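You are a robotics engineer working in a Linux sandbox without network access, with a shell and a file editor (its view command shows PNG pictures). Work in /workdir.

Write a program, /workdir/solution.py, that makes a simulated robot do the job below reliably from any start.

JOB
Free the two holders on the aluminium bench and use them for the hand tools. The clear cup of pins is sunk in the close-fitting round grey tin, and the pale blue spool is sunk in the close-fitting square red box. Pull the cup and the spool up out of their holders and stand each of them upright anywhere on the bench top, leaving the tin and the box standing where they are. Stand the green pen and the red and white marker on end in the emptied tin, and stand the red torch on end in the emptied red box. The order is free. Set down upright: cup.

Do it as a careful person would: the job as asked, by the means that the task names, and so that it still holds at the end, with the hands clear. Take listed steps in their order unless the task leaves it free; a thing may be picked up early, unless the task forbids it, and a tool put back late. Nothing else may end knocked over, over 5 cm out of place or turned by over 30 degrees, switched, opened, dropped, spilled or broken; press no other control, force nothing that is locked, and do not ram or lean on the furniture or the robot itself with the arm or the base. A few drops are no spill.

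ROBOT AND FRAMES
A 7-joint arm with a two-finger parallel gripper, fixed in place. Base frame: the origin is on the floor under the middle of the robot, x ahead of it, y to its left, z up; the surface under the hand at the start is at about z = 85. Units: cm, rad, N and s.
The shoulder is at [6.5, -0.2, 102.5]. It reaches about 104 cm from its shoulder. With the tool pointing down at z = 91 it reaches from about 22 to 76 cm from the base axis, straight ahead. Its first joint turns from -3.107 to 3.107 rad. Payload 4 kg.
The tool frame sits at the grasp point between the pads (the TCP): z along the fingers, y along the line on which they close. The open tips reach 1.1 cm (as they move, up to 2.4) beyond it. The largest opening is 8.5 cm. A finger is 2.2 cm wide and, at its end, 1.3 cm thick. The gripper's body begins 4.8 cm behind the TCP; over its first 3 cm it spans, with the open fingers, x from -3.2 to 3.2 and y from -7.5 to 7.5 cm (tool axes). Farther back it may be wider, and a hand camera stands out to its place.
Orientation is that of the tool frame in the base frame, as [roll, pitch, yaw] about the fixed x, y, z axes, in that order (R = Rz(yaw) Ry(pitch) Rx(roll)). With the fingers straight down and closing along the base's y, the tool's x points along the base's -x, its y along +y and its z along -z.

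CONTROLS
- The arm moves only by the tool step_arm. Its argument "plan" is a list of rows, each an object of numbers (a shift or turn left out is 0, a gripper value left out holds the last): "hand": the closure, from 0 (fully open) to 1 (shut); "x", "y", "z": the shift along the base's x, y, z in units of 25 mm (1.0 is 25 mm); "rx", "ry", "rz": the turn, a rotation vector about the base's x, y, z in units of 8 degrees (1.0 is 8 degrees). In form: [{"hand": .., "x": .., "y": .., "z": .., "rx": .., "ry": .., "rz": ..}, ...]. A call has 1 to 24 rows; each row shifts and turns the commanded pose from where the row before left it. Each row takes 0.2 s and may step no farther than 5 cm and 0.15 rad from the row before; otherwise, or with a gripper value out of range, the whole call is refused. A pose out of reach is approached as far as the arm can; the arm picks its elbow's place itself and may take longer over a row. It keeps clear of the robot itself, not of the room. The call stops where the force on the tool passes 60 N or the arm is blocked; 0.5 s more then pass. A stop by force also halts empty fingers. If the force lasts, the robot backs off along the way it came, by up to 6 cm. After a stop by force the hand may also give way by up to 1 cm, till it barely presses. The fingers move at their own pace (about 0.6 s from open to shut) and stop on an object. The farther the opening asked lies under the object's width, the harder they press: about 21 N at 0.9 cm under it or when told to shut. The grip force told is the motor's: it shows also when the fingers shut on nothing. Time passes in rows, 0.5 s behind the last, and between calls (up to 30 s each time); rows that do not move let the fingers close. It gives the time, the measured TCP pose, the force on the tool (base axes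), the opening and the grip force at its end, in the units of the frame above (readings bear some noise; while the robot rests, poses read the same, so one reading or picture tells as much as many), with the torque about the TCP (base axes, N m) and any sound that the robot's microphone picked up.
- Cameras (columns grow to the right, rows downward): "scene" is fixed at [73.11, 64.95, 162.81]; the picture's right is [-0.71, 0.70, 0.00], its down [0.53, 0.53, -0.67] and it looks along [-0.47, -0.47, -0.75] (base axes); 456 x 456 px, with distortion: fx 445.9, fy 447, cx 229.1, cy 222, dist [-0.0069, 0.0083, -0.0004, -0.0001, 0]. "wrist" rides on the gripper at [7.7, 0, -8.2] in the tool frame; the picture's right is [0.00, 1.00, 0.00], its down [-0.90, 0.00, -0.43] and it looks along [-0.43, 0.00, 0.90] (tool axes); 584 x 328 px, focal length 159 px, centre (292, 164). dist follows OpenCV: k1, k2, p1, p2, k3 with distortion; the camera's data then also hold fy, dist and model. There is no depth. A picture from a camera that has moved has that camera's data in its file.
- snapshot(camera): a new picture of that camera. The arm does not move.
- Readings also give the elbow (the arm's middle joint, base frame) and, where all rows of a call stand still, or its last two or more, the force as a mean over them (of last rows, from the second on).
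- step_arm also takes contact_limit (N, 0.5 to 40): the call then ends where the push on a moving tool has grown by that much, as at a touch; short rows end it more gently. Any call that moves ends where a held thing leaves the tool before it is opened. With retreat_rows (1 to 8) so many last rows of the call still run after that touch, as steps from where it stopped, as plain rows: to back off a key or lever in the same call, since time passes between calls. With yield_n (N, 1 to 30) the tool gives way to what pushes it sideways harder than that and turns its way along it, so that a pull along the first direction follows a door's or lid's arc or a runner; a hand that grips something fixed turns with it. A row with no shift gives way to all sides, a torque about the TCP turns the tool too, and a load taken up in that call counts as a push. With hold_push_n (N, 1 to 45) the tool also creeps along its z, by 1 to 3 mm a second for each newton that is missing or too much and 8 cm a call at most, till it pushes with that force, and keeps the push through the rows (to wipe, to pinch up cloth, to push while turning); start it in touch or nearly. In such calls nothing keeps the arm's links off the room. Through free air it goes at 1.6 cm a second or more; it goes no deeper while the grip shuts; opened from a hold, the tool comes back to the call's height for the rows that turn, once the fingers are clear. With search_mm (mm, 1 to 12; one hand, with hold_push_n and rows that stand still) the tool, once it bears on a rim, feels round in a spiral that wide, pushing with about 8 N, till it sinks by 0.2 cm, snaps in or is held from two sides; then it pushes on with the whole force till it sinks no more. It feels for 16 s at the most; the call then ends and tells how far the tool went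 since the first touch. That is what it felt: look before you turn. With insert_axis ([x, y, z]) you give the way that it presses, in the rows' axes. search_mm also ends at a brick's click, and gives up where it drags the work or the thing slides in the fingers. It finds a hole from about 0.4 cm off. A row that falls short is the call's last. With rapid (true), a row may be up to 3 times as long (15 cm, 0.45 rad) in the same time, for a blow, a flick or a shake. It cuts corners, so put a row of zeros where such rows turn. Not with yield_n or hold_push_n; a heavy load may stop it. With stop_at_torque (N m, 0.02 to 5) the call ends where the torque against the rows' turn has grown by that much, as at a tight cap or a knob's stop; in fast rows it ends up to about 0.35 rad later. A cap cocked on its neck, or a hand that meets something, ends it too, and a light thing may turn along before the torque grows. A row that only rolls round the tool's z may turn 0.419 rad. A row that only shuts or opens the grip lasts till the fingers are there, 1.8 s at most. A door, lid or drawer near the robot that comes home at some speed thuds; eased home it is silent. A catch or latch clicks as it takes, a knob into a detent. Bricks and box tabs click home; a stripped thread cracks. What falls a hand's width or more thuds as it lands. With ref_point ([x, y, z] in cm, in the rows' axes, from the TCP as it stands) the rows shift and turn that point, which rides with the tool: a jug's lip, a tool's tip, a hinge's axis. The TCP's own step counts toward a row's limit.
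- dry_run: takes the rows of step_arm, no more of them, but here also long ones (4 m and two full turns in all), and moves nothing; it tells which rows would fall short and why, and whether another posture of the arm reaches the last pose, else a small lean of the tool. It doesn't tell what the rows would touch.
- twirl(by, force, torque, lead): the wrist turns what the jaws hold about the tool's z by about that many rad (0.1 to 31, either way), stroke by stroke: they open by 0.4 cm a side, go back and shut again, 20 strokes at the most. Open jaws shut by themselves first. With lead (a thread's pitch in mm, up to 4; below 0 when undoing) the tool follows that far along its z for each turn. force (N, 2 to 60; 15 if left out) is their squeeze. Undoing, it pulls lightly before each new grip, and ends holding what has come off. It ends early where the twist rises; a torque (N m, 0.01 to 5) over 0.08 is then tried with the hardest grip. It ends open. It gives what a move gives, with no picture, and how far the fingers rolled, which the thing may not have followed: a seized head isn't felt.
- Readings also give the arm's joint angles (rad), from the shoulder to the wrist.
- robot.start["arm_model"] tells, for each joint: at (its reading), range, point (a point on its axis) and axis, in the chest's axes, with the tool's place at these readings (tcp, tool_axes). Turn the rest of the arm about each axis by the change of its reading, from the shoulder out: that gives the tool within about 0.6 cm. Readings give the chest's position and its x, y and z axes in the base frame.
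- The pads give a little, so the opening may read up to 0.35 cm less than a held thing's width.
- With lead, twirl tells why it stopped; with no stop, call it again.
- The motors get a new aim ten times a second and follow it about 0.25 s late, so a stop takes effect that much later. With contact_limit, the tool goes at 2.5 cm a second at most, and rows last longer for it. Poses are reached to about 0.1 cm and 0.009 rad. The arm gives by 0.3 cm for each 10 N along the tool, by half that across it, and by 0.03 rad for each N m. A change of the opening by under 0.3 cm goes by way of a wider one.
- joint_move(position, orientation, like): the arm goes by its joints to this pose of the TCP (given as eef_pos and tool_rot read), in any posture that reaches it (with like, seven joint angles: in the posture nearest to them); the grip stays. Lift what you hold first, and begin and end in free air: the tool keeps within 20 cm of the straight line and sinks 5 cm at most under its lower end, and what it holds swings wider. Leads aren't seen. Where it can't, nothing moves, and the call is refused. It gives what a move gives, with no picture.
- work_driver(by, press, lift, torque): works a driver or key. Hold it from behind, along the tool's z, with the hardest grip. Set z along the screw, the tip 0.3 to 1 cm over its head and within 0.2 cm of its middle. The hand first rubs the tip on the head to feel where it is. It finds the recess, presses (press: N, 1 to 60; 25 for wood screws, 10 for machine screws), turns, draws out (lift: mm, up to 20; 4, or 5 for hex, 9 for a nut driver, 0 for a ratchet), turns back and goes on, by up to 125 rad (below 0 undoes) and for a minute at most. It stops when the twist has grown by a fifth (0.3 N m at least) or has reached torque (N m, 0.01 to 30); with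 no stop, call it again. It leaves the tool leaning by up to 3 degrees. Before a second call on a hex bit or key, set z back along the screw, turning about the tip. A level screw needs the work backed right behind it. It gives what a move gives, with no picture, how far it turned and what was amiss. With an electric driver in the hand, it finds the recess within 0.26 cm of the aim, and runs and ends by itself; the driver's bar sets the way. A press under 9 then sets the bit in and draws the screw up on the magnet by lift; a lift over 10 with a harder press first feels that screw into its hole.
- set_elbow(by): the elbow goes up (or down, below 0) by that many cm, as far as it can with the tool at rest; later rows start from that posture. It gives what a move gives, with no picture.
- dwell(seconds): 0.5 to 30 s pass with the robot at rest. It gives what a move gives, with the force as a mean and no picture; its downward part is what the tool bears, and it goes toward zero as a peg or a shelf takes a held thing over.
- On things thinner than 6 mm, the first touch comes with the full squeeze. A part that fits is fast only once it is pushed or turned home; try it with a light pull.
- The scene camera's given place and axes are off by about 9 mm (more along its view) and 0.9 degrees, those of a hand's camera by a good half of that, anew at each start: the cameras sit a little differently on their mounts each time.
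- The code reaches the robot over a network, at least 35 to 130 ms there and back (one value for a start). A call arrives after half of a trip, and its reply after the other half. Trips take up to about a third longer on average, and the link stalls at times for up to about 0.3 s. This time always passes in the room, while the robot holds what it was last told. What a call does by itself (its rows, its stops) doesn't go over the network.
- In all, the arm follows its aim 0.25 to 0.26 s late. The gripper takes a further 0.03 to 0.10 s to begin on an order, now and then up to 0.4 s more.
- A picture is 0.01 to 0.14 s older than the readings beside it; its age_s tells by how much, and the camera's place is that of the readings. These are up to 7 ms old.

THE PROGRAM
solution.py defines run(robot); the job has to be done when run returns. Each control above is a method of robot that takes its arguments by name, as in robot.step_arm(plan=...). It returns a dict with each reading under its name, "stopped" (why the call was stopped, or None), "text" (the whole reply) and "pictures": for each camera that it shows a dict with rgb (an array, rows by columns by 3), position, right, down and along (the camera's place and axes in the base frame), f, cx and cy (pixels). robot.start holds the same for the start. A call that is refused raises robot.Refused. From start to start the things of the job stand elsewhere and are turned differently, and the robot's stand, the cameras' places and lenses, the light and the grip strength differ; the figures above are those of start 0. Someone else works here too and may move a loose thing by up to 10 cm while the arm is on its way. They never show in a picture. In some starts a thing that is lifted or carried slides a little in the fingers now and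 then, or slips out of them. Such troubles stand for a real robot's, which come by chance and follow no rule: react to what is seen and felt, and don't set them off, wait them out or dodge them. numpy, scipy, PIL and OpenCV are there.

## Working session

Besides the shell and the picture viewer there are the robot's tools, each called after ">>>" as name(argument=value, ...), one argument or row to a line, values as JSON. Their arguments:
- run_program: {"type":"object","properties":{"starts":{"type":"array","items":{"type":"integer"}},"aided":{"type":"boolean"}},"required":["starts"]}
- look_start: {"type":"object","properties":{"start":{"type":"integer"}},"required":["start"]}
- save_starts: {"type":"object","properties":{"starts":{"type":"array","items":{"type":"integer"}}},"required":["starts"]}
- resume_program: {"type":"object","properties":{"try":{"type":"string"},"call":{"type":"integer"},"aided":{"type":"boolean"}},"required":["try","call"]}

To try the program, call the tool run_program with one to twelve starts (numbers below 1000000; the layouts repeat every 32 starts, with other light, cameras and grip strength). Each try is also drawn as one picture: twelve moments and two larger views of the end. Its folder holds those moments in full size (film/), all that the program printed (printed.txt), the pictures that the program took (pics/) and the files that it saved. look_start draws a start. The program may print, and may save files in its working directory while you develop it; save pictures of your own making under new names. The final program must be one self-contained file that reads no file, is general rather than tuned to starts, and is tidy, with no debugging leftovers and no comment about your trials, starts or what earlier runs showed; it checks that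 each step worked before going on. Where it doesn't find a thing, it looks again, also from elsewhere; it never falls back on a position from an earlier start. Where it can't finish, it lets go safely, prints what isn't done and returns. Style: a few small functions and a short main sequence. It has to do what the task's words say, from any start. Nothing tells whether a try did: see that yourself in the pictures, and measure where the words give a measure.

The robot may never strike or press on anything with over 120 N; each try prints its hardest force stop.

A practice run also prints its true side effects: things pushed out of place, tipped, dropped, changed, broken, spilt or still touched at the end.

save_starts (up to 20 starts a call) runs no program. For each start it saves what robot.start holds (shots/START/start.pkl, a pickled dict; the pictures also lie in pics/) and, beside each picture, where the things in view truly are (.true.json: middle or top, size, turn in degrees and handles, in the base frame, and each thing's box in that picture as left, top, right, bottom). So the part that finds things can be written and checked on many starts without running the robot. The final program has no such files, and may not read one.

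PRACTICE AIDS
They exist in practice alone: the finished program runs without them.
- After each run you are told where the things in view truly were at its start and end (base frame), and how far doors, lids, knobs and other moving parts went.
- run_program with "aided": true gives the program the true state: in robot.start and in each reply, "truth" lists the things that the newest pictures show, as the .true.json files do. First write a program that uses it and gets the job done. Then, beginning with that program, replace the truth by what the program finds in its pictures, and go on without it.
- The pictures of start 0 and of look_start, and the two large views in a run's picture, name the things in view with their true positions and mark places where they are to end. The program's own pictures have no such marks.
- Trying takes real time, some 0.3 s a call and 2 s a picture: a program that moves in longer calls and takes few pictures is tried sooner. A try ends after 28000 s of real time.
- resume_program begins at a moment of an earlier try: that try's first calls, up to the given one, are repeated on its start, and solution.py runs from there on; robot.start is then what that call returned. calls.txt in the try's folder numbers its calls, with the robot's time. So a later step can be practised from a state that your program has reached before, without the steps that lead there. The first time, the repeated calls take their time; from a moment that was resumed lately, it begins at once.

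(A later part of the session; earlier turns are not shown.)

```bash
cd /workdir && python summ.py 15; wc -l core.py dbg.py; sed -n 1,330p core.py
```

```text
2: cu0- sp0- to10d pe30u [pen: slip] pe0- [pen: aux] pe30u ma15u [marker: aux] ma10d [Done.] cpu93 cu93.5 sp94.5 to102.1 pe99.5 ma98.9
3: cu0- sp0- to0- pe20u ma10d [Done.] cpu39 cu93.5 sp94.5 to102.1 pe99.5 ma98.9
9: cu0- sp0- to30d pe30d ma15d [marker: aux] ma30d [Done.] cpu53 cu93.5 sp94.5 to102.1 pe99.4 ma98.9
13: cu0- sp0- to0- pe30u ma0- [marker: aux] ma0- [Done.] cpu58 cu93.5 sp94.5 to102.1 pe99.5 ma98.9
18: cu0- sp10u to10d pe20d ma15u [marker: aux] ma0- [Done.] cpu51 cu93.5 sp94.5 to102.1 pe99.5 ma98.9
29: cu0- sp0- to20u pe30d ma15u [marker: aux] ma15u [marker: slip] ma15u [marker: aux] ma20d [Done.] cpu81 cu93.5 sp94.5 to102.1 pe99.5 ma98.9
  889 core.py
   67 dbg.py
  956 total
"""Free the tin and the box, then stand the hand tools on end in them.

Things are found by fitting their outlines to the pictures. Each grasp is chosen
among many by the strain on the joints and the room around the hand.
Units: cm and rad, in the base frame.
"""
from collections import Counter, namedtuple
from contextlib import suppress

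import cv2
import numpy as np
from scipy.ndimage import map_coordinates, maximum_filter1d
from scipy.spatial import cKDTree
from scipy.spatial.transform import Rotation

BENCH = 85.0
FLOOR = BENCH + 0.4  # the inside bottom of a holder
OPEN = 8.53
UP = np.array([0.0, 0.0, 1.0])
SHOULDER = np.array([6.5, 0.0, 102.5])
NEVER = 1000  # the cost of a pose that cannot be taken
AROUND = np.radians(np.arange(0, 360, 15))


class Setback(Exception):
    """A step did not go as planned."""


class OutOfReach(Setback):
    """The arm cannot get to a pose."""


# ---------------------------------------------------------------- geometry

def norm(v):
    return np.linalg.norm(v, axis=-1)


def unit(v):
    return v / norm(v)[..., None]


def ramp(x, low, high):
    return np.clip((x - low) / (high - low), 0, 1)


def heading(angle):
    return np.stack([np.cos(angle), np.sin(angle), np.zeros_like(angle)], -1)


def azimuth(p):
    return np.arctan2(p[..., 1] - SHOULDER[1], p[..., 0] - SHOULDER[0])


def level(pose, z):
    """The points at height z over poses (x, y, ...)."""
    return np.concatenate([pose[..., :2], np.full_like(pose[..., :1], z)], -1)


def flat_gap(points, cloud):
    """How far each point is from the cloud, seen from above."""
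    return cKDTree(cloud[:, :2]).query(points[..., :2])[0]


def about_up(angles):
    return Rotation.from_rotvec(np.outer(angles, UP)).as_matrix()


def frame(y, z):
    return np.stack([np.cross(y, z), y, z], -1)


def pointing(yaw, tilt):
    """Hand orientations: fingers down, tipped towards yaw, with the camera on that side."""
    tilt = np.asarray(tilt)[..., None]
    return frame(heading(yaw - np.pi / 2), np.sin(tilt) * heading(yaw) - np.cos(tilt) * UP)


def tube(foot, axis, length, radius):
    """Points on a cylinder's wall."""
    side = unit(np.cross(axis, [0.6, 0.5, 0.4]))
    ring = radius * heading(AROUND)[:, :2] @ [side, np.cross(axis, side)]
    return (foot + np.linspace(0, length, int(length) + 2)[:, None, None] * axis + ring).reshape(-1, 3)


def around(middle, radius, step=0.7):
    """A grid of points on the bench's plane."""
    x, y = np.meshgrid(np.arange(-radius, radius, step), np.arange(-radius, radius, step))
    offsets = np.stack([x, y, 0 * x], -1)[np.hypot(x, y) < radius]
    points = level(middle, BENCH) + offsets
    return points[(points[:, 0] > -25) & (points[:, 1] > -45)]


# ---------------------------------------------------------------- seeing

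class View:
    """A picture as colour maps that can be read at points in space."""

    def __init__(self, picture, shift=np.zeros(3), on_wrist=False):
        self.axes = np.array([picture["right"], picture["down"], picture["along"]])
        self.position = picture["position"] + shift @ self.axes
        self.focal = np.array([picture["f"], picture.get("fy", picture["f"])])
        self.centre = np.array([picture["cx"], picture["cy"]]) - 0.5
        self.dist = picture.get("dist", (0, 0))
        rgb = picture["rgb"].astype(np.float32) + 8
        r, g, b = np.moveaxis(rgb, -1, 0)
        value, grey = rgb.max(-1), np.log(rgb.mean(-1))
        solid = (value < 0.45 * np.percentile(value, 70)) | (rgb.min(-1) < 0.55 * value)
        solid = cv2.morphologyEx(solid.astype(np.float32), cv2.MORPH_CLOSE, np.ones((9, 9)))
        rough = cv2.morphologyEx(cv2.GaussianBlur(grey, (0, 0), 1), cv2.MORPH_GRADIENT, np.ones((3, 3)))
        tint = cv2.GaussianBlur(np.log(b / r), (0, 0), 1)
        ahead = np.s_[:len(grey) // 2, grey.shape[1] // 3:-grey.shape[1] // 3]
        odd = (rough > 0.12) | ((tint < np.median(tint[ahead][value[ahead] < 245]) - 0.17) & (value < 235))
        v, u = (np.indices(grey.shape) - self.centre[::-1, None, None]) / self.focal[0]
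        hidden = np.where(on_wrist & (v > 0.1 + 0.5 * np.maximum(abs(u) - 0.55, 0)), np.nan, 0)
        self.maps = {
            "red": ramp(1 - np.maximum(g, b) / r, 0.15, 0.45),
            "green": ramp(1 - np.maximum(r, b) / g, 0.03, 0.22),
            "blue": (b * b / r).clip(150, 400) / 50,
            "dull": -np.log(b * b / r) / 0.2,
            "dark": -grey / 0.3,
            "black": -value.clip(50, 170) / 70,
            "solid": solid + hidden,
            "bare": np.where(solid, -0.75, np.where(odd, -2, 1)) + hidden,
        }

    def read(self, colour, points):
        """The map's values at the points, NaN where they are out of sight."""
        ray = (points - self.position) @ self.axes.T
        uv = ray[..., :2] / np.maximum(ray[..., 2:], 1e-3)
        r2 = np.minimum((uv * uv).sum(-1, keepdims=True), 1)
        uv = self.centre + self.focal * uv * (1 + self.dist[0] * r2 + self.dist[1] * r2 * r2)
        return map_coordinates(self.maps[colour], [uv[..., 1], uv[..., 0]], order=1, cval=np.nan)

    def contrast(self, colour, inner, outer):
        return np.nan_to_num(np.clip(self.read(colour, inner) - self.read(colour, outer), -1, 1))

    def blur(self, points, slack):
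        """How far to either side of an edge to read, in cm."""
        return np.maximum(1.1 * norm(points - self.position) / self.focal[0], slack)[..., None]


def best_two(scores):
    """Scores from several views as one, by the two that show the thing best."""
    scores = np.sort(scores, 0)[-2:]
    return 0.35 * scores[0] + 0.65 * scores[-1]


def blobs(views, colour, points, inner, outer, count):
    """The points where the colour is strongest on an inner ring against an outer one."""
    ring = heading(AROUND[::3])
    strength = [view.contrast(colour, points[:, None] + inner * ring, points[:, None] + outer * ring).mean(1) for view in views]
    return points[np.argsort(-best_two(strength))[:count]]


class Upright:
    """A thing of upright outlines (colour, half width, foot, top, square), of which a share may be hidden.

    Its pose is x, y and yaw.
    """

    def __init__(self, name, *outlines, hidden=0):
        self.name, self.outlines, self.hidden = name, outlines, hidden
        self.top = BENCH + max(outline[3] for outline in outlines)
        self.yaws = AROUND[:6] if outlines[0][4] else AROUND[:1]

    @staticmethod
    def rim(poses, half, square):
        """Points round the outline on the bench, and their outward normals."""
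        if square:
            normal = heading(poses[:, 2:] + np.repeat(AROUND[::6], 8))
            offset = normal + np.tile(np.linspace(-0.85, 0.85, 8), 4)[:, None] * np.cross(UP, normal)
        else:
            normal = offset = heading(np.linspace(0, 2 * np.pi, 32, endpoint=False))
        return level(poses, BENCH)[:, None] + half * offset, normal

    def score(self, view, poses, slack):
        scores = []
        for colour, half, foot, top, square in self.outlines:
            points, normal = self.rim(poses, half, square)
            to_camera = view.position - points
            facing = (to_camera * normal).sum(-1) / norm(to_camera[..., :2]).clip(5)
            far_side = facing < 0 if square else ramp(facing, 0.3, -0.3)
            points = points + (foot + (top - foot) * far_side)[..., None] * UP
            gap = view.blur(points, slack) * normal
            edge = np.sort(view.contrast(colour, points - gap, points + gap), 1)
            scores.append((edge.mean(1) + edge[:, int(32 * self.hidden):].mean(1)) / 2)
        return np.mean(scores, 0)

    def guesses(self, views, points):
        colour, _, _, top, _ = self.outlines[0]
        points = blobs(views, colour, points + top / 2 * UP, 3, 7.5, 1000)
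        return np.c_[np.repeat(points[:, :2], len(self.yaws), 0), np.tile(self.yaws, len(points))]

    def cloud(self, pose):
        return np.vstack([self.rim(pose[None], half, square)[0][0] + z * UP
                          for _, half, _, top, square in self.outlines for z in np.linspace(0, top, 7)])


class Tool:
    """A rod of coloured bands (colour, from, to, radius, sharp ends), measured from the end it is to stand on.

    Its pose when lying is x and y of its middle and the yaw from that end to the other.
    """

    yaws = np.radians(np.arange(0, 360, 7.5))

    def __init__(self, name, length, width, grips, bands, slope=0.0):
        self.name, self.length, self.width, self.grips = name, length, width, grips
        self.bands, self.slope = bands, slope
        self.radius = max(band[3] for band in bands)

    def lying(self, poses):
        """The foot and the axis of the tool as it lies on the bench."""
        axis = unit(heading(poses[..., 2]) + self.slope * UP)
        return level(poses - axis * self.length / 2, BENCH + self.radius - 2.5 * self.slope), axis

    def match(self, view, foot, axis, slack, bands=None):
        """How well the view shows the bands' sides and ends, for each foot and axis."""
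        scores, weights = [], []
        for colour, start, end, radius, *ends in bands or self.bands:
            spine = foot + np.linspace(start, end, int(end - start) + 3)[:, None, None] * axis
            ray, gap = unit(spine - view.position), view.blur(spine, max(slack, 0.17 * radius))
            sine = norm(np.cross(axis, ray)).clip(0.2)[..., None]
            side = np.cross(axis, ray) / sine
            left, right = (view.contrast(colour, spine + k * (radius - gap).clip(0), spine + k * (radius + gap))
                           for k in (side, -side))
            scores.append((np.minimum(left, right) / 2 + (left + right) / 4)[1:-1].mean(0))
            weights.append(np.sqrt(end - start))
            for i in ends:
                outward = axis if i else -axis
                near = np.cross(axis, side[i]) * radius
                if (end if i else start) in (0, self.length):
                    near = near * 0.85 * np.sign((outward * ray[i]).sum(-1, keepdims=True))
                step = outward * gap[i] / sine[i]
                scores.append(view.contrast(colour, spine[i] + near - step, spine[i] + near + step))
                weights.append(0.5)
        return np.average(scores, 0, weights)

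    def score(self, view, poses, slack):
        return self.match(view, *self.lying(poses), slack)

    def guesses(self, views, points):
        colour, start, end, radius = self.bands[0][:4]
        points = blobs(views, colour, points + self.radius * UP, 0, radius + 1.5, 400)
        yaws = np.tile(self.yaws, len(points))
        middles = np.repeat(points, len(self.yaws), 0) + (self.length - start - end) / 2 * heading(yaws)
        return np.c_[middles[:, :2], yaws]

    def cloud(self, pose):
        return tube(*self.lying(pose), self.length, self.radius)


def climb(score, x, spread, rounds=9, count=150):
    """Improve x by ever narrower random sampling; returns it with its score."""
    random = np.random.default_rng(0)
    for k in range(rounds):
        tries = x + random.normal(size=(count, len(x))) * spread * 0.7 ** k
        tries[0] = x
        x = tries[np.argsort(-score(tries))[:6]].mean(0)
    return x, score(x[None])[0]


def best_fit(score, guesses, spread):
    """Refine the three most promising guesses that lie apart, and keep the best."""
    rough, fits = score(guesses, 0.5), []
    for _ in range(3):
        guess = guesses[rough.argmax()]
        x, _ = climb(lambda tries: score(tries, 0.4), guess, spread, 4, 80)
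        fits.append(climb(lambda tries: score(tries, 0), x, 0.6 * spread))
        rough[norm(guesses[:, :2] - guess[:2]) < 2] = -9
    return max(fits, key=lambda fit: fit[1])


def find(thing, views, points):
    """The thing's pose, sought round these points of the bench, or None."""
    def score(poses, slack):
        return best_two([thing.score(view, poses, slack) for view in views])

    pose, fit = best_fit(score, thing.guesses(views, points), np.array([0.5, 0.5, 0.08]))
    return pose if fit > 0.45 else None


def agree(thing, a, b, within):
    if a is None:
        return False
    turned = isinstance(thing, Tool) and norm(heading(a[2]) - heading(b[2])) > 0.2
    return norm(a[:2] - b[:2]) < within and not turned


def camera_shift(picture, p, R):
    """How far the wrist camera sits off its stated place, from the edges of the open fingertips."""
    y = OPEN / 2
    edges = [((0.94, y + 0.1, 1.1), (0.94, y + 0.55, 1.1), (0.8, 0, 0.6), 8),
             ((0.94, y, 1.1), (-0.94, y, 1.1), (0, -1, 0), 6),
             ((-0.94, y, 1.1), (-0.94, y, -2.4), (0, -1, 0), 10),
             ((0.94, y + 0.79, 1.1), (0.94, y + 0.79, 0.4), (0, 1, 0), 2)]
    points = np.vstack([np.linspace(a, b, n + 2)[1:-1] for a, b, _, n in edges])
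    normals = np.vstack([[normal] * n for _, _, normal, n in edges])
    points, normals = (np.vstack([v, v * [1, -1, 1]]) @ R.T for v in (points, normals))
    view = View(picture)

    def score(shifts, gaps):
        at = p + points - (shifts @ view.axes)[:, None]
        return np.mean([view.contrast("black", at - gap * normals, at + gap * normals) for gap in gaps], (0, 2))

    shift, _ = climb(lambda x: score(x, (0.15, 0.3, 0.5)), np.zeros(3), np.array([0.5, 0.5, 1.0]), 8, 600)
    return climb(lambda x: score(x, (0.05, 0.1)), shift, np.array([0.08, 0.08, 0.16]), 8)


# ---------------------------------------------------------------- the things

TIN_WALL = ("dark", 3.73, 0, 7.0, False)
BOX_WALL = ("red", 3.9, 0, 5.7, True)
TIN = Upright("tin", TIN_WALL)
BOX = Upright("box", BOX_WALL, hidden=0.4)
FULL_BOX = Upright("box", BOX_WALL, ("blue", 3.4, 9.6, 9.9, False), hidden=0.4)
FROM, TO = 0, -1
TORCH = Tool("torch", 16.7, 2.95, (10.0, 12.5), [("red", 0, 3.95, 2.2, FROM), ("red", 5.95, 16.7, 1.45, TO)], slope=-0.06)
MARKER = Tool("marker", 13.5, 1.8, (10.5, 6.5, 2.5), [("red", 9.05, 13.5, 0.9, FROM, TO), ("red", 0, 0.85, 0.82, FROM, TO)])
PEN = Tool("pen", 14.2, 1.05, (10.8, 7.0, 3.0), [("green", 1.0, 9.1, 0.5, FROM, TO), ("dark", 9.1, 12.4, 0.5)])

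# A filling is gripped `grip` above its foot. It looks like `full` in its holder and like `alone` on the bench.
Filling = namedtuple("Filling", "name width height grip holder full alone")
FILLINGS = (Filling("cup", 6.15, 8.5, 8.8, TIN, TIN, Upright("pins", ("dull", 2.4, 0, 2.2, False))),
            Filling("spool", 6.8, 9.5, 8.6, BOX, FULL_BOX, Upright("flange", ("blue", 3.4, 9.2, 9.5, False))))

# A tool enters its holder at one of `entries` ahead of the middle, as seen from the hand, with its top leaning
# away by `lean`. It then goes `press` farther, to rest on the rim. `shows` are the bands to be seen afterwards.
Berth = namedtuple("Berth", "name tool holder entries press lean shows")
```

```bash
cd /workdir && sed -n 330,640p core.py
```

```text
Berth = namedtuple("Berth", "name tool holder entries press lean shows")
BERTHS = (Berth("torch", TORCH, BOX, (0, -1.3, 1.3), 0, 0, [("red", 11.5, 16.7, 1.45, TO)]),
          Berth("pen", PEN, TIN, (1.0, 0), 1.4, 0.16, [("green", 4.0, 9.1, 0.5, TO), PEN.bands[1]]),
          Berth("marker", MARKER, TIN, (-1.2, 0), 0, 0, MARKER.bands[:1]))


class Bench:
    """What is known to stand on the bench: the job's things, and clutter carved out of the pictures."""

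    def __init__(self):
        self.poses, self.clouds = {}, {"robot": tube(level(SHOULDER, 75), UP, 33, 5.5)}
        self.last_held, self.emptied, self.upright = {}, set(), set()
        self.cells = around(SHOULDER, 90, 1.25)
        self.bare = np.zeros(len(self.cells), bool)
        self.to_ours = np.full(len(self.cells), np.inf)
        self.voxels = self.cells[:, None] + np.arange(0.5, 20, 1.5)[:, None] * UP
        self.solid = np.zeros(self.voxels.shape[:2], int)
        self.empty = np.zeros(self.voxels.shape[:2], bool)

    def carve(self, view):
        seen = view.read("solid", self.voxels)
        self.solid += seen > 0.5
        self.empty |= seen < 0.5

    def map_top(self, views):
        self.bare = np.nansum([view.read("bare", self.cells) for view in views], 0) > 0

    def note(self, name, cloud):
        self.clouds[name] = cloud
        self.to_ours = np.minimum(self.to_ours, flat_gap(self.cells, cloud))

    def forget(self, name):
        self.clouds.pop(name, None)
        self.poses.pop(name, None)

    def others(self, name):
        return np.vstack([cloud for other, cloud in self.clouds.items() if other != name])

    def locate(self, thing, views, near=SHOULDER, within=90, steady=0.0):
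        """Look for the thing where no other is, and note it. A known pose within `steady` of the new one is kept."""
        points = around(near, within)
        pose = find(thing, views, points[flat_gap(points, self.others(thing.name)) > 1.2])
        if pose is not None:
            if not agree(thing, self.poses.get(thing.name), pose, steady):
                self.poses[thing.name] = pose
            self.note(thing.name, thing.cloud(self.poses[thing.name]))
        return pose

    def shows(self, filling, views):
        """Whether the cup or spool is seen upright on the bench, where it left the fingers."""
        if filling.holder in self.emptied and filling.name not in self.upright:
            place = self.last_held[filling.name]
            pose = find(filling.alone, views, around(place, 4))
            if pose is not None:
                self.upright.add(filling.name)
            self.note(filling.name, tube(level(place if pose is None else pose, BENCH), UP, filling.height, filling.width / 2))
        return filling.name in self.upright

    def obstacles(self, left_out=None):
        stacked = np.logical_and.accumulate((self.solid > 1) & ~self.empty, 1) & (self.to_ours > 3.8)[:, None]
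        return cKDTree(np.vstack([self.voxels[stacked], self.others(left_out)]))

    def crowding(self, points, radius, left_out):
        """For each row of points, a cost for coming near clutter, an edge or another thing."""
        taken = np.vstack([self.cells[~self.bare & (self.to_ours > 2.5)], self.others(left_out)])
        return 40 * ramp(flat_gap(points, taken).min(1) - radius, 4, 0)

    def hindrance(self, spots, radius):
        """A cost for standing a thing where it would be in the hand's way later."""
        cost = np.zeros(len(spots))
        for name, cloud in self.clouds.items():
            cost += (1 if name in ("tin", "box", "cup") else 6) * ramp(flat_gap(spots, cloud) - radius, 15, 3) ** 2
            if name in ("tin", "box"):
                cost += 4 * ramp(flat_gap(spots, np.linspace(cloud.mean(0), SHOULDER, 30)) - radius, 15, 3)
        return cost


# ---------------------------------------------------------------- the arm

class Arm:
    """The arm's kinematics, for many postures at once."""

    def __init__(self, start):
        model, origin, chest = start["arm_model"], np.array(start["chest position"]), np.array(start["chest axes"])
        self.at = np.array(model["at"])
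        self.low, self.high = np.array(model["range"]).T
        self.points, self.axes = origin + model["point"] @ chest, unit(model["axis"] @ chest)
        self.tcp, self.tool = origin + model["tcp"] @ chest, (model["tool_axes"] @ chest).T

    def forward(self, q):
        """The hand's poses and the Jacobians (lengths in units of 30 cm)."""
        R, shift, points, axes = np.tile(np.eye(3), (len(q), 1, 1)), 0, [], []
        for angle, point, axis in zip((q - self.at).T[..., None, None], self.points, self.axes):
            points.append(R @ point + shift)
            axes.append(R @ axis)
            K = np.cross(np.eye(3), axis)
            R = R @ (np.eye(3) + np.sin(angle) * K + (1 - np.cos(angle)) * (K @ K))
            shift = points[-1] - R @ point
        p = R @ self.tcp + shift
        return p, R @ self.tool, np.concatenate([np.cross(axes, p - points) / 30, axes], 2).transpose(1, 2, 0)

    def postures(self, p, R):
        """Elbow-up joint angles for the poses, and how near each comes to a limit."""
        q = np.tile([0, 0.5, 0, 1.4, 0, 1.1, 0], (len(p), 1))
        q[:, 0] = azimuth(p - 31 * R[:, :, 2])
        roll = self.forward(q)[1].transpose(0, 2, 1) @ R
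        q[:, 6] = np.arctan2(roll[:, 0, 1] - roll[:, 1, 0], roll[:, 0, 0] + roll[:, 1, 1])
        for k in range(32):
            now_p, now_R, J = self.forward(q)
            error = np.c_[(p - now_p) / 30, np.cross(now_R, R, axis=1).sum(2) / 2][..., None]
            pull = (-0.3 * (k < 25) * q * np.eye(7)[2])[..., None]
            Jt = J.transpose(0, 2, 1)
            step = (pull + Jt @ np.linalg.solve(J @ Jt + 1e-3 * np.eye(6), error - J @ pull))[..., 0]
            q = (q + step / np.maximum(1, 2 * abs(step).max(1, keepdims=True)) + np.pi) % (2 * np.pi) - np.pi
            q[:, 3] = q[:, 3].clip(0.1, 2.9)
        margin = np.minimum(q - self.low - 0.2 * np.eye(7)[3], self.high - q)
        strain = (((0.35 - margin).clip(0) / 0.2) ** 2).sum(1) + 0.2 * q[:, 4] ** 2 + ramp(abs(q[:, 5]), 0.35, 0) ** 2
        return q, np.where((norm(error[..., 0]) < 0.005) & (margin.min(1) > 0), strain, NEVER)


def finger_reach(width):
    """How far the fingertips reach beyond the TCP."""
    return np.interp(width, [2.1, 4.25, 6.1, 8.5], [2.42, 2.2, 1.88, 1.07])


def hand_balls(width):
    """Balls (x, y, z, radius) in the tool frame that fill the hand and wrist; the first four are the fingers."""
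    side = np.array([(0, width / 2 + 0.6, finger_reach(width) - 1.3, 1.2), (0, width / 2 + 1.7, -2.5, 1.8),
                     (0, 0.15 * width + 4.2, -6.3, 2.2), (6.5, 2.5, -17, 3.0)])
    wrist = [(0, 0, -8.5, 3.8), (8.2, 0, -9.3, 3.0)] + [(0, 0, z, 4.7) for z in (-13, -18, -24, -31)]
    return np.vstack([np.stack([side, side * [1, -1, 1, 1]], 1).reshape(-1, 4), wrist])


def gaps(p, R, balls, obstacles):
    """The room round each ball at each pose; the bench counts for all but the fingers."""
    centres = p[:, None] + balls[:, :3] @ R.transpose(0, 2, 1)
    room = obstacles.query(centres, distance_upper_bound=10)[0].clip(0, 10)
    room[:, 4:] = np.minimum(room, centres[..., 2] - BENCH)[:, 4:]
    return room - balls[:, 3]


def raised(p, R, height):
    """The poses lifted by that much, and drawn in where the arm would come to be stretched out."""
    wrist = p + height * UP - 31 * R[..., 2] - SHOULDER
    excess = norm(wrist[..., :2]) - np.sqrt(71 ** 2 - wrist[..., 2] ** 2)
    return p + height * UP - excess.clip(0, height / 2)[..., None] * unit(wrist * [1, 1, 0])


# What is held: the balls that fill it, and hand poses that would set it down, with their costs.
Load = namedtuple("Load", "name width balls ps Rs costs")


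class Hand:
    """The robot's moves and looks."""

    def __init__(self, robot):
        self.robot, self.reading = robot, robot.start
        self.arm, self.bench = Arm(robot.start), Bench()
        self.load = None
        self.shifts = []  # measurements of the wrist camera's shift, each with its fit

    @property
    def p(self):
        return np.array(self.reading["eef_pos"])

    @property
    def R(self):
        return Rotation.from_euler("xyz", self.reading["tool_rot"]).as_matrix()

    @property
    def width(self):
        return self.reading["width"]

    def look(self):
        picture = self.robot.snapshot(camera="wrist")["pictures"]["wrist"]
        if self.width > OPEN - 0.15 and len(self.shifts) < 8:
            self.shifts.append(camera_shift(picture, self.p, self.R))
        best = sorted(self.shifts, key=lambda shift: shift[1])[len(self.shifts) // 2:]
        view = View(picture, np.median([shift for shift, _ in best], 0), on_wrist=True)
        self.bench.carve(view)
        return view

    def grip(self, width):
        self.reading = self.robot.step_arm(plan=[{"hand": max(1 - width / OPEN, 0)}])
        self.load = None

    def take(self, reading):
        self.reading = reading
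        if self.load:
            self.bench.last_held[self.load.name] = self.p
            if self.width < 0.55 * self.load.width:
                self.load = None
                raise Setback("it slipped out of the fingers")

    def follow(self, ps, Rs, step=4.5, touch=None):
        """Go through the poses; with touch (N), stop at a contact and tell whether there was one."""
        ps, Rs = np.vstack([self.p, ps]), np.concatenate([[self.R], Rs])
        turns = Rotation.from_matrix(Rs[1:] @ Rs[:-1].transpose(0, 2, 1)).as_rotvec()
        rows = []
        for shift, turn in zip(np.diff(ps, axis=0), turns):
            count = int(max(norm(shift) / step, norm(turn) / 0.14)) + 1
            values = np.r_[shift / 2.5, turn / np.radians(8)] / count
            rows += [dict(zip(("x", "y", "z", "rx", "ry", "rz"), values.tolist()))] * count
        for first in range(0, len(rows), 24):
            self.take(self.robot.step_arm(plan=rows[first:first + 24], **({"contact_limit": touch} if touch else {})))
            if self.reading["stopped"]:
                break
        if touch and self.reading["stopped"]:
            return True
        if norm(self.p - ps[-1]) > 1.5:
            raise OutOfReach("the arm fell short")
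        return False

    def line(self, p, R=None, **options):
        return self.follow([p], [self.R if R is None else R], **options)

    def swing(self, p, R):
        """Go to a pose by the joints, in short legs, arching over whatever is in the way."""
        (goal,), (strain,) = self.arm.postures(p[None], R[None])
        if strain >= NEVER:
            raise OutOfReach("it is out of reach")
        t = np.linspace(0, 1, 25)
        q = np.linspace(self.reading["joint angles"], goal, len(t))
        balls, obstacles = hand_balls(self.width), self.bench.obstacles()
        if self.load:
            balls = np.vstack([balls, self.load.balls])

        def room(lift):
            return gaps(*self.arm.forward(q - np.outer(lift, np.eye(7)[1]))[:2], balls, obstacles).min(1)

        lift = np.zeros(len(t))
        first, last = room(lift)[[0, -1]]
        wanted = np.minimum(4, np.minimum(first + 15 * t, last + 15 * (1 - t))) - 0.01
        for _ in range(15):
            lift += 0.03 * (room(lift) < wanted)
        legs = int(abs(q[-1] - q[0]).max() / 0.9) + 1
        stops = np.linspace(0, len(t) - 1, legs + 1).astype(int)
        way = (q - np.outer(maximum_filter1d(lift, 2 * (len(t) // legs) + 1), np.eye(7)[1]))[stops]
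        way = way[(norm(way - q[0]) > 0) & (norm(way - q[-1]) > 0)]
        for position, orientation, like in [*zip(*self.arm.forward(way)[:2], way), (p, R, q[-1])]:
            try:
                angles = Rotation.from_matrix(orientation).as_euler("xyz")
                self.take(self.robot.joint_move(position=position.tolist(), orientation=angles.tolist(), like=like.tolist()))
            except self.robot.Refused:
                self.line(position, orientation)
            if norm(self.p - position) > 1.5:
                raise OutOfReach("the arm fell short")

    def cost(self, p, R, balls, obstacles, rise):
        """How awkward each pose is, with the way down to it: strain on the joints and lack of room."""
        cost = self.arm.postures(p, R)[1] + self.arm.postures(p + rise * UP, R)[1]
        room = np.min([gaps(p + height * UP, R, balls, obstacles) for height in (0, rise / 2, rise)], 0)
        return cost + (((3 - room).clip(0) / 1.5) ** 3).sum(1)

    def survey(self, height, swerve):
        """Views of the bench from five places above it."""
        stations = [(1.3, 48), (1.0, 31), (0.7, 52), (0.4, 31), (0.1, 48)]
        views = []
        self.grip(OPEN)
        for yaw, distance in stations[::1 if azimuth(self.p) > 0.7 else -1]:
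            with suppress(OutOfReach):
                self.swing(level(SHOULDER + distance * heading(yaw + swerve), height), pointing(yaw + swerve, 0.25))
            views.append(self.look())
        return views


# ---------------------------------------------------------------- the steps

def reach_for(hand, thing, grasps, costs, opening):
    """Come down to the best grasp, looking twice on the way and starting over if the thing has moved.

    Returns the thing's pose and the number of the grasp.
    """
    def look_again(expected, sure=False):
        view = hand.look()
        pose = hand.bench.locate(thing, [view], expected, 14)
        return expected if pose is None and sure and thing.score(view, expected[None], 0.4)[0] > 0.25 else pose

    def grasp(pose):
        return [option[choice] for option in grasps(pose)]

    expected = hand.bench.poses.get(thing.name)
    for _ in range(5):
        if expected is None:
            raise Setback(f"the {thing.name} was not found")
        cost = costs(expected)
        choice = cost.argmin()
        if cost[choice] > 45:
            raise Setback(f"there is no way to get at the {thing.name}")
        p, R = grasp(expected)
        hand.swing(raised(p, R, 12), R)
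        hand.grip(OPEN)
        pose = look_again(expected)
        if not agree(thing, pose, expected, 2.5):
            expected = pose
            continue
        p, R = grasp(pose)
        hand.grip(opening)
        if hand.line(p + 4.5 * UP, R, touch=8):
            raise Setback("the hand met something on its way down")
        expected, pose = pose, look_again(pose, sure=True)
        if agree(thing, pose, expected, 1.2):
            p, R = grasp(pose)
            hand.line(p + 3 * UP, R)
            if hand.line(p, R, step=0.3, touch=5) and hand.p[2] > p[2] + 0.6:
                raise Setback("the fingers met something")
            return pose, choice
        hand.line(raised(p, R, 12))
        expected = hand.bench.poses[thing.name]
    raise Setback(f"the {thing.name} could not be reached")
```

```bash
cd /workdir && sed -n 640,960p core.py; cat dbg.py; cat summ.py
```

```text
def close_on(hand, load):
    hand.grip(0)
    if abs(hand.width - load.width) > 0.55:
        hand.grip(hand.width + 2.5)
        raise Setback("the fingers did not close on it")
    hand.load = load


def lower(hand, p, R, slack):
    """Lower what is held by touch; tells whether it came to bear between 3 cm above p and `slack` below it."""
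    if hand.p[2] > p[2] + 3.5 and hand.line(p + 3 * UP, R, step=0.4, touch=3):
        return False
    return hand.line(p - slack * UP, R, step=0.2, touch=3)


def set_down(hand):
    """Put what is held on a bare spot of the bench, and rise clear of it."""
    load = hand.load
    for _ in range(4):
        p, R = load.ps[load.costs.argmin()], load.Rs[load.costs.argmin()]
        load.costs[norm(load.ps - p) < 6] += 100
        with suppress(OutOfReach):
            if norm(hand.p - p) > 4:
                hand.swing(p + 8 * UP, R)
            if lower(hand, p, R, 2.5):
                break
            hand.line(p + 8 * UP)
    else:
        hand.line(level(hand.p, BENCH), step=0.2, touch=3)
    hand.grip(load.width + 2.5)
    hand.line(hand.p + 5 * UP, step=1.5)
    hand.line(raised(hand.p, hand.R, 6))


def filling_load(hand, filling, place):
    """The cup or spool between the fingers, with the spots round its holder that it can be carried straight to."""
    bench, radius, p, R = hand.bench, filling.width / 2, hand.p - (FLOOR - BENCH) * UP, hand.R
    spots = np.vstack([place + distance * heading(AROUND) for distance in (12.5, 14.5, 17, 20, 23)])
    turns = about_up(azimuth(spots) - azimuth(place))
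    ps, Rs = spots + turns @ (p - place), turns @ R
    ways = np.linspace(place + 8 * unit(spots - place), spots, 8, axis=1)
    costs = bench.crowding(ways, radius, filling.holder.name) + bench.hindrance(spots, radius) + 0.1 * norm(spots - place)
    costs += hand.cost(ps, Rs, hand_balls(OPEN), bench.obstacles(), 8)
    return Load(filling.name, filling.width, np.array([[*((place + radius * UP - p) @ R), radius]]), ps, Rs, costs)


def free_holder(hand, filling):
    """Pull the cup or the spool out of its holder, carry it low, and stand it on the bench."""
    bench, holder = hand.bench, filling.holder
    rise = holder.top - FLOOR + 2
    yaws, tilts = (a.ravel() for a in np.meshgrid(AROUND, np.radians([0, 10, 20, 30, 40, 50])))
    Rs = pointing(yaws, tilts)
    Rs, tilts = np.concatenate([Rs, Rs * [-1, -1, 1]]), np.tile(tilts, 2)

    def grasps(pose):
        return np.tile(level(pose, FLOOR + filling.grip), (len(Rs), 1)), Rs

    def costs(pose):
        return hand.cost(*grasps(pose), hand_balls(OPEN), bench.obstacles(holder.name), rise + 1) + 8 * tilts

    pose, _ = reach_for(hand, filling.full, grasps, costs, OPEN)
    load = filling_load(hand, filling, level(pose, BENCH))
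    close_on(hand, load)
    start, goal, goal_R = hand.p, load.ps[load.costs.argmin()], load.Rs[load.costs.argmin()]
    pull = start + np.r_[np.linspace(0.8, rise, 10), rise][:, None] * UP
    clear = pull[-1] + 10.5 * unit((goal - start) * [1, 1, 0])
    try:
        hand.follow([*pull, clear, clear, goal + 2 * UP], [hand.R] * 13 + [goal_R], step=3)
    finally:
        if norm((hand.p - start)[:2]) > 4:
            bench.emptied.add(holder)
            bench.note(holder.name, holder.cloud(pose))
    set_down(hand)
    views = [hand.look()]
    bench.locate(holder, views, pose, 3, steady=0.8)
    if not bench.shows(filling, views):
        raise Setback("it was not seen upright on the bench")


def in_hand(tool, p, R, pose):
    """The foot and axis of a lying tool in the hand's frame, once the fingers have centred it."""
    foot, axis = tool.lying(pose)
    return (foot - p) @ R * [1, 0, 1], unit(axis @ R * [1, 0, 1])


def tool_balls(tool, foot, axis):
    return np.c_[foot + np.linspace(0, tool.length, 8)[:, None] * axis, np.full(8, tool.radius)]


def tool_load(hand, tool, pose):
    """The tool between the fingers, with ways of laying it down that leave its top end easy to take."""
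    place, balls = level(pose, BENCH), tool_balls(tool, *in_hand(tool, hand.p, hand.R, pose))
    spots = np.vstack([place] + [place + distance * heading(AROUND[::2]) for distance in (5, 10, 16)])
    spots, angles = np.repeat(spots, 8, 0), np.tile(AROUND[::3] - np.pi, len(spots))
    ps, Rs = spots + about_up(angles) @ (hand.p - place), about_up(angles) @ hand.R
    body = ps[:, None] + balls[:, :3] @ Rs.transpose(0, 2, 1)
    costs = hand.bench.crowding(body, tool.radius, tool.name) + 0.1 * norm(spots - place) + 0.5 * abs(angles)
    for p, R in (ps, Rs), (level(body[:, -2], hand.p[2]), pointing(pose[2] + angles, 0)):
        costs += hand.cost(p, R, hand_balls(tool.width + 2.5), hand.bench.obstacles(tool.name), 8)
    return Load(tool.name, tool.width, balls, ps, Rs, costs)


def standing_poses(hand, berth, foot, axis):
    """Hand poses, from all sides, that stand the held tool in its holder, and their costs."""
    ahead = heading(AROUND)
    upright = np.cos(berth.lean) * UP + np.sin(berth.lean) * ahead
    Rs = frame(upright, unit(ahead - np.tan(berth.lean) * UP)) @ frame(axis, unit(UP - axis[2] * axis)).T
    ps = level(hand.bench.poses[berth.holder.name], FLOOR) + (berth.entries[0] + berth.press) * ahead - Rs @ foot
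    balls, obstacles = hand_balls(berth.tool.width + 2), hand.bench.obstacles(berth.name)
    backed_off = gaps(ps - 7 * Rs[:, :, 2], Rs, balls, obstacles)
    cost = hand.cost(ps, Rs, np.vstack([balls, tool_balls(berth.tool, foot, axis)[::2]]), obstacles, 10)
    return ps, Rs, cost + (((2 - backed_off).clip(0) / 1.5) ** 3).sum(1)


def pick_up(hand, berth):
    """Take a lying tool near its top end; returns its foot and axis in the hand's frame.

    A tool whose top end is out of reach or too close to something is taken anywhere, to be laid down better.
    """
    tool, opening = berth.tool, berth.tool.width + 2.5
    grips, tilts, sides = (a.ravel() for a in np.meshgrid(tool.grips, np.radians([-30, -15, 0, 10, 20, 30]), [1, -1]))
    proper = (grips > berth.holder.top - FLOOR + 3) & (tilts >= 0)

    def grasps(pose):
        foot, axis = tool.lying(pose)
        Rs = pointing(pose[2] + np.pi * (sides > 0), sides * tilts)
        points = foot + grips[:, None] * axis
        above = BENCH + 0.12 + finger_reach(tool.width) * np.cos(tilts) + 1.1 * abs(np.sin(tilts)) - points[:, 2]
        return points - Rs[:, :, 2] * (above.clip(0.3) / np.cos(tilts))[:, None], Rs

    def costs(pose):
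        ps, Rs = grasps(pose)
        later = [standing_poses(hand, berth, *in_hand(tool, p, R, pose))[2].min() for p, R in zip(ps[proper], Rs[proper])]
        cost = np.full(len(ps), 10.0)
        cost[proper] = later - min(later) + abs(grips[proper] - tool.grips[0])
        return cost + hand.cost(ps, Rs, hand_balls(opening), hand.bench.obstacles(tool.name), 5)

    pose, choice = reach_for(hand, tool, grasps, costs, opening)
    foot, axis = in_hand(tool, hand.p, hand.R, pose)
    close_on(hand, tool_load(hand, tool, pose))
    hand.bench.forget(tool.name)
    hand.line(hand.p + 5 * UP, step=1)
    if not proper[choice]:
        raise Setback("its top end is hard to get at, so it is laid elsewhere first")
    return foot, axis


def find_standing(hand, berth, views):
    """Look for the tool on end in its holder; notes how it stands and tells whether it is there."""
    tool, floor = berth.tool, level(hand.bench.poses[berth.holder.name], FLOOR)
    depth, room = berth.holder.top - FLOOR, 3.9 - tool.radius

    def stance(x):
        """x: the offsets from the holder's middle at the rim and at the foot."""
        foot = floor + level(x[..., 2:], 0)
        return foot, unit(floor + level(x, depth) - foot)

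    def score(x, slack):
        outside = (norm(x.reshape(-1, 2, 2)) - room).clip(0).sum(1)
        return best_two([tool.match(view, *stance(x), slack, berth.shows) for view in views]) - outside

    guesses = np.random.default_rng(0).uniform(-room, room, (6000, 4))
    x, fit = best_fit(score, guesses, np.full(4, 0.4))
    if fit > 0.45:
        hand.bench.note(tool.name, tube(*stance(x), tool.length, tool.radius))
    return fit > 0.45


def insert(hand, berth, p, R, ahead):
    """Lower the held tool past its holder's rim and onto the bottom; tells whether it got there."""
    over = (berth.holder.top - FLOOR + 3) * UP
    entries = [p + (entry - berth.entries[0] - berth.press) * ahead for entry in berth.entries]
    hand.swing(entries[0] + over, R)
    for entry in entries:
        hand.line(entry + over, R)
        if not hand.line(entry + 2.5 * UP, R, step=0.4, touch=3):
            hand.line(entry + berth.press * ahead + 2.5 * UP, R, step=0.3)
            return lower(hand, entry + berth.press * ahead, R, 1.2)
        if hand.p[2] < p[2] + 3.5:
            return True
        hand.line(entry + over, R)
    return False


def stand_tool(hand, berth):
    """Pick a tool up, turn it on end, lower it into its holder and let go."""
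    tool = berth.tool
    ps, Rs, cost = standing_poses(hand, berth, *pick_up(hand, berth))
    best, R = cost.argmin(), Rs[cost.argmin()]
    if not insert(hand, berth, ps[best], R, heading(AROUND[best])):
        raise Setback(f"it did not reach the bottom of the {berth.holder.name}")
    hand.grip(tool.width + 2)
    hand.line(hand.p - 7 * R[:, 2], step=1.5)
    hand.line(raised(hand.p, R, 9))
    hand.grip(OPEN)
    if not find_standing(hand, berth, [hand.look()]):
        raise Setback(f"it was not seen standing in the {berth.holder.name}")


def back_off(hand):
    """After a setback: let things come to rest, rise clear, and put down what is still held."""
    with suppress(Setback):
        hand.take(hand.robot.dwell(seconds=2))
    with suppress(Setback):
        hand.line(raised(hand.p, hand.R, np.clip(107 - hand.p[2], 0, 10)))
    with suppress(Setback):
        if hand.load:
            set_down(hand)


def take_stock(hand, variant):
    """Survey the bench and note where things are; returns the jobs still to do."""
    bench = hand.bench
    views = hand.survey(*((118, 0.0), (112, -0.2), (115, 0.2))[variant % 3])
    bench.map_top(views)
    for berth in BERTHS:
        bench.forget(berth.name)
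    for filling in FILLINGS[::-1]:
        bench.locate(filling.holder if filling.holder in bench.emptied else filling.full, views, steady=1.2)
    left = [filling for filling in FILLINGS if not bench.shows(filling, views)]
    for berth in BERTHS:
        if berth.holder not in bench.emptied or not find_standing(hand, berth, views):
            bench.locate(berth.tool, views)
            left.append(berth)
    return left


def next_job(hand, left, tries):
    """The first job whose holder is ready for it; one that keeps failing goes last and is given up in the end."""
    ready = [job for job in left if (job in BERTHS) == (job.holder in hand.bench.emptied) and tries[job.name] < 8]
    return min(ready, key=lambda job: tries[job.name] // 4, default=None)


def run(robot):
    hand, tries = Hand(robot), Counter()
    left = take_stock(hand, 0)
    while job := next_job(hand, left, tries):
        tries[job.name] += 1
        try:
            (stand_tool if job in BERTHS else free_holder)(hand, job)
            left.remove(job)
            if left:
                continue
        except (Setback, robot.Refused) as setback:
            print(f"{job.name}: {setback}")
            back_off(hand)
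        left = take_stock(hand, sum(tries.values()))
    print(f"Not put in place: {', '.join(job.name for job in left)}." if left else "Done.")


# ================================================================ development wrapper
import pickle as _pk, time as _tm, traceback as _tb
_L = open('log.txt', 'w'); _D = {'looks': [], 'finds': []}; _T = {}; _last = {}
_N = dict(tin='scrap tin', box='reject box', torch='torch', pen='pen', marker='marker pen', cup='pin cup', pins='pin cup', flange='sleeving spool', spool='sleeving spool')
def _log(*a): print(*a, file=_L, flush=True)
def _r(x, n=1): return np.round(np.asarray(x, float), n).tolist()
class _Spy:
    def __init__(s, robot): s.r = robot; s.start = robot.start; s.Refused = robot.Refused; s.now = robot.start; s.up(robot.start); _D['start'] = {k: v for k, v in robot.start.items() if k != 'pictures'}
    def up(s, r):
        for t in r.get('truth', []): _T[t['name']] = t
    def snapshot(s, camera):
        r = s.r.snapshot(camera=camera); s.up(r); pic = dict(r['pictures'][camera]); pic['rgb'] = cv2.imencode('.png', pic['rgb'])[1]
        _D['looks'].append(dict(camera=camera, pic=pic, truth=dict(_T), fresh=[t['name'] for t in r.get('truth', [])], reading={k: v for k, v in s.now.items() if k not in ('pictures', 'truth', 'text')}))
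        return r
    def __getattr__(s, n):
        def f(**k):
            try: r = getattr(s.r, n)(**k)
            except s.Refused as x: _log('  REFUSED', n, str(x)[:100], _r(k.get('like', []))); raise
            s.now = r
            snd = [l for l in r['text'].split('\n') if 'sound' in l or 'hear' in l]
            what = 'grip %.2f' % k['plan'][0]['hand'] if 'plan' in k and 'hand' in k['plan'][0] else '%s %d' % (n[:4], len(k.get('plan', [])))
            _log('    ', what, 't%.0f' % r['t'], _r(r['eef_pos']), 'w', r['width'], 'F', _r(r['force'], 0), 'q', _r(r['joint angles']), (r['stopped'] or '')[:60], *snd, 'LIKE %.2f' % abs(np.array(k['like']) - r['joint angles']).max() if 'like' in k else '')
            return r
        return f
def _wrap(name, after, owner=None):
    f = getattr(owner, name) if owner else globals()[name]
    def g(*a, **k):
        r = f(*a, **k); after(r, *a, **k); return r
    setattr(owner, name, g) if owner else globals().__setitem__(name, g)
def _truth(*names):
    for n in names:
        t = _T.get(_N[n])
        if t: _log('  TRUTH', n, t['centre'], 'yaw', t['yaw'], 'tilt', t['tilt'], 'z', t['foot_top_z'])
def _found(r, thing, views, points):
    t = _T.get(_N[thing.name]); x, fit = _last.pop('fit', (np.zeros(3), -1)); e = ''
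    if t:
        m = 90 if thing.name == 'box' else 360
        e = 'err %s %.0f' % (_r(x[:2] - t['centre'][:2], 2), 0 if thing.name in ('tin', 'pins', 'flange') else (np.degrees(x[2]) - t['yaw'] - 180 * (thing.name == 'torch') + m / 2) % m - m / 2)
    _log('  FIND', thing.name, 'look', len(_D['looks']) - 1, 'n', len(views), _r(x), 'fit %.2f' % fit, e, 'NONE' if r is None else '')
    _D['finds'].append((thing.name, len(getattr(thing, 'outlines', ())), len(_D['looks']) - 1, len(views), None if len(points) > 3000 else points.mean(0)))
def _stood(r, hand, berth, views):
    _log('  STAND', berth.tool.name, 'look', len(_D['looks']) - 1, _r(_last['fit'][0]), 'fit %.2f' % _last['fit'][1], r); _truth(berth.tool.name, berth.holder.name)
def _inhand(hand):
    t = _T.get(_N[hand.load.name]); b = hand.load.balls
    if not t: return
    hand.robot.snapshot(camera='wrist'); t = _T.get(_N[hand.load.name])
    c = (np.array(t['centre']) - hand.p) @ hand.R
    _log('  SLIDE', hand.load.name, _r(c - b[:, :3].mean(0)), 'h %.1f' % (t['foot_top_z'][1] - t['foot_top_z'][0]), 'dz %.1f' % (t['foot_top_z'][0] - (hand.p + hand.R @ b[0, :3])[2]))
_wrap('best_fit', lambda r, *a: _last.update(fit=r)); _wrap('find', _found); _wrap('find_standing', _stood)
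_wrap('camera_shift', lambda r, *a: (_D.setdefault('cal', []).append(r), _log('     CAL', _r(r[0], 2), '%.2f' % r[1])))
_wrap('close_on', lambda r, hand, thing: (_last.update(tool=thing.name), _log('  HELD', thing.name, hand.width, 'tilt %.0f' % np.degrees(np.arccos(-hand.R[2, 2])), 'cam', 'up' if hand.R[2, 0] > 0.05 else 'dn' if hand.R[2, 0] < -0.05 else '-')))
_wrap('lower', lambda r, hand, p, *a: _log('  LOWER %.2f' % (hand.p[2] - p[2]), r))
_wrap('free_holder', lambda r, hand, f: _truth(f.name, f.holder.name))
_wrap('swing', lambda r, hand, p, R: hand.load and abs(R[2, 0]) > 0.6 and _inhand(hand), Hand); _wrap('insert', lambda r, hand, b, p, *a: _log('  INSERT', b.name, r, '%.1f' % (hand.p[2] - p[2])))
_run = run; _print = print
def print(*a, **k):
    _print(*a, **k)
    if 'file' not in k: _print('  PRINT', *a, file=_L, flush=True)
def run(robot):
    t0 = _tm.process_time()
    try: _run(_Spy(robot))
    except Exception as x: _log(_tb.format_exc()); _print('CRASH', repr(x))
    finally:
        if _T: _truth('cup', 'spool', 'tin', 'box', 'torch', 'pen', 'marker')
        _log('  CPU %.0f' % (_tm.process_time() - t0)); _pk.dump(_D, open('log.pkl', 'wb'))
import sys,glob,re
for run in sys.argv[1:]:
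  for d in sorted(glob.glob('runs/%03d_start*'%int(run)),key=lambda d:int(d.split('start')[1])):
    L=open(d+'/log.txt').read().split('\n'); out=[]
    for l in L:
        w=l.split()
        if not w: continue
        if w[0]=='PRINT': out.append('['+' '.join(w[1:]).replace('its top end is hard to get at, so it is laid elsewhere first','aux').replace('it slipped out of the fingers','slip')[:44]+']')
        if w[0]=='HELD': out.append('%s%s%s'%(w[1][:2],w[4],w[6][0]))
        if w[0]=='LOWER' and (abs(float(w[1]))>0.6 or w[2]!='True'): out.append('low'+w[1])
        if w[0]=='SLIDE':
            v=eval(re.search(r'\[.*?\]',l).group())
            if max(map(abs,v))>0.7: out.append('SLIDE%s h%s dz%s'%(v,w[w.index('h')+1],w[w.index('dz')+1]))
        if w[0]=='INSERT' and (w[2]!='True' or abs(float(w[3]))>0.8): out.append('ins'+w[3])
        if w[0]=='Traceback': out.append('CRASH')
        if w[0]=='CPU': out.append('cpu'+w[1])
    T=[l for l in L if l.startswith('  TRUTH')][-7:]
    top={l.split()[1]:eval(l[l.index(' z ')+3:])[1] for l in T}
    print(d.split('start')[1]+':',' '.join(out),' '.join('%s%.1f'%(k[:2],top[k]) for k in top if k not in('tin','box')))
```

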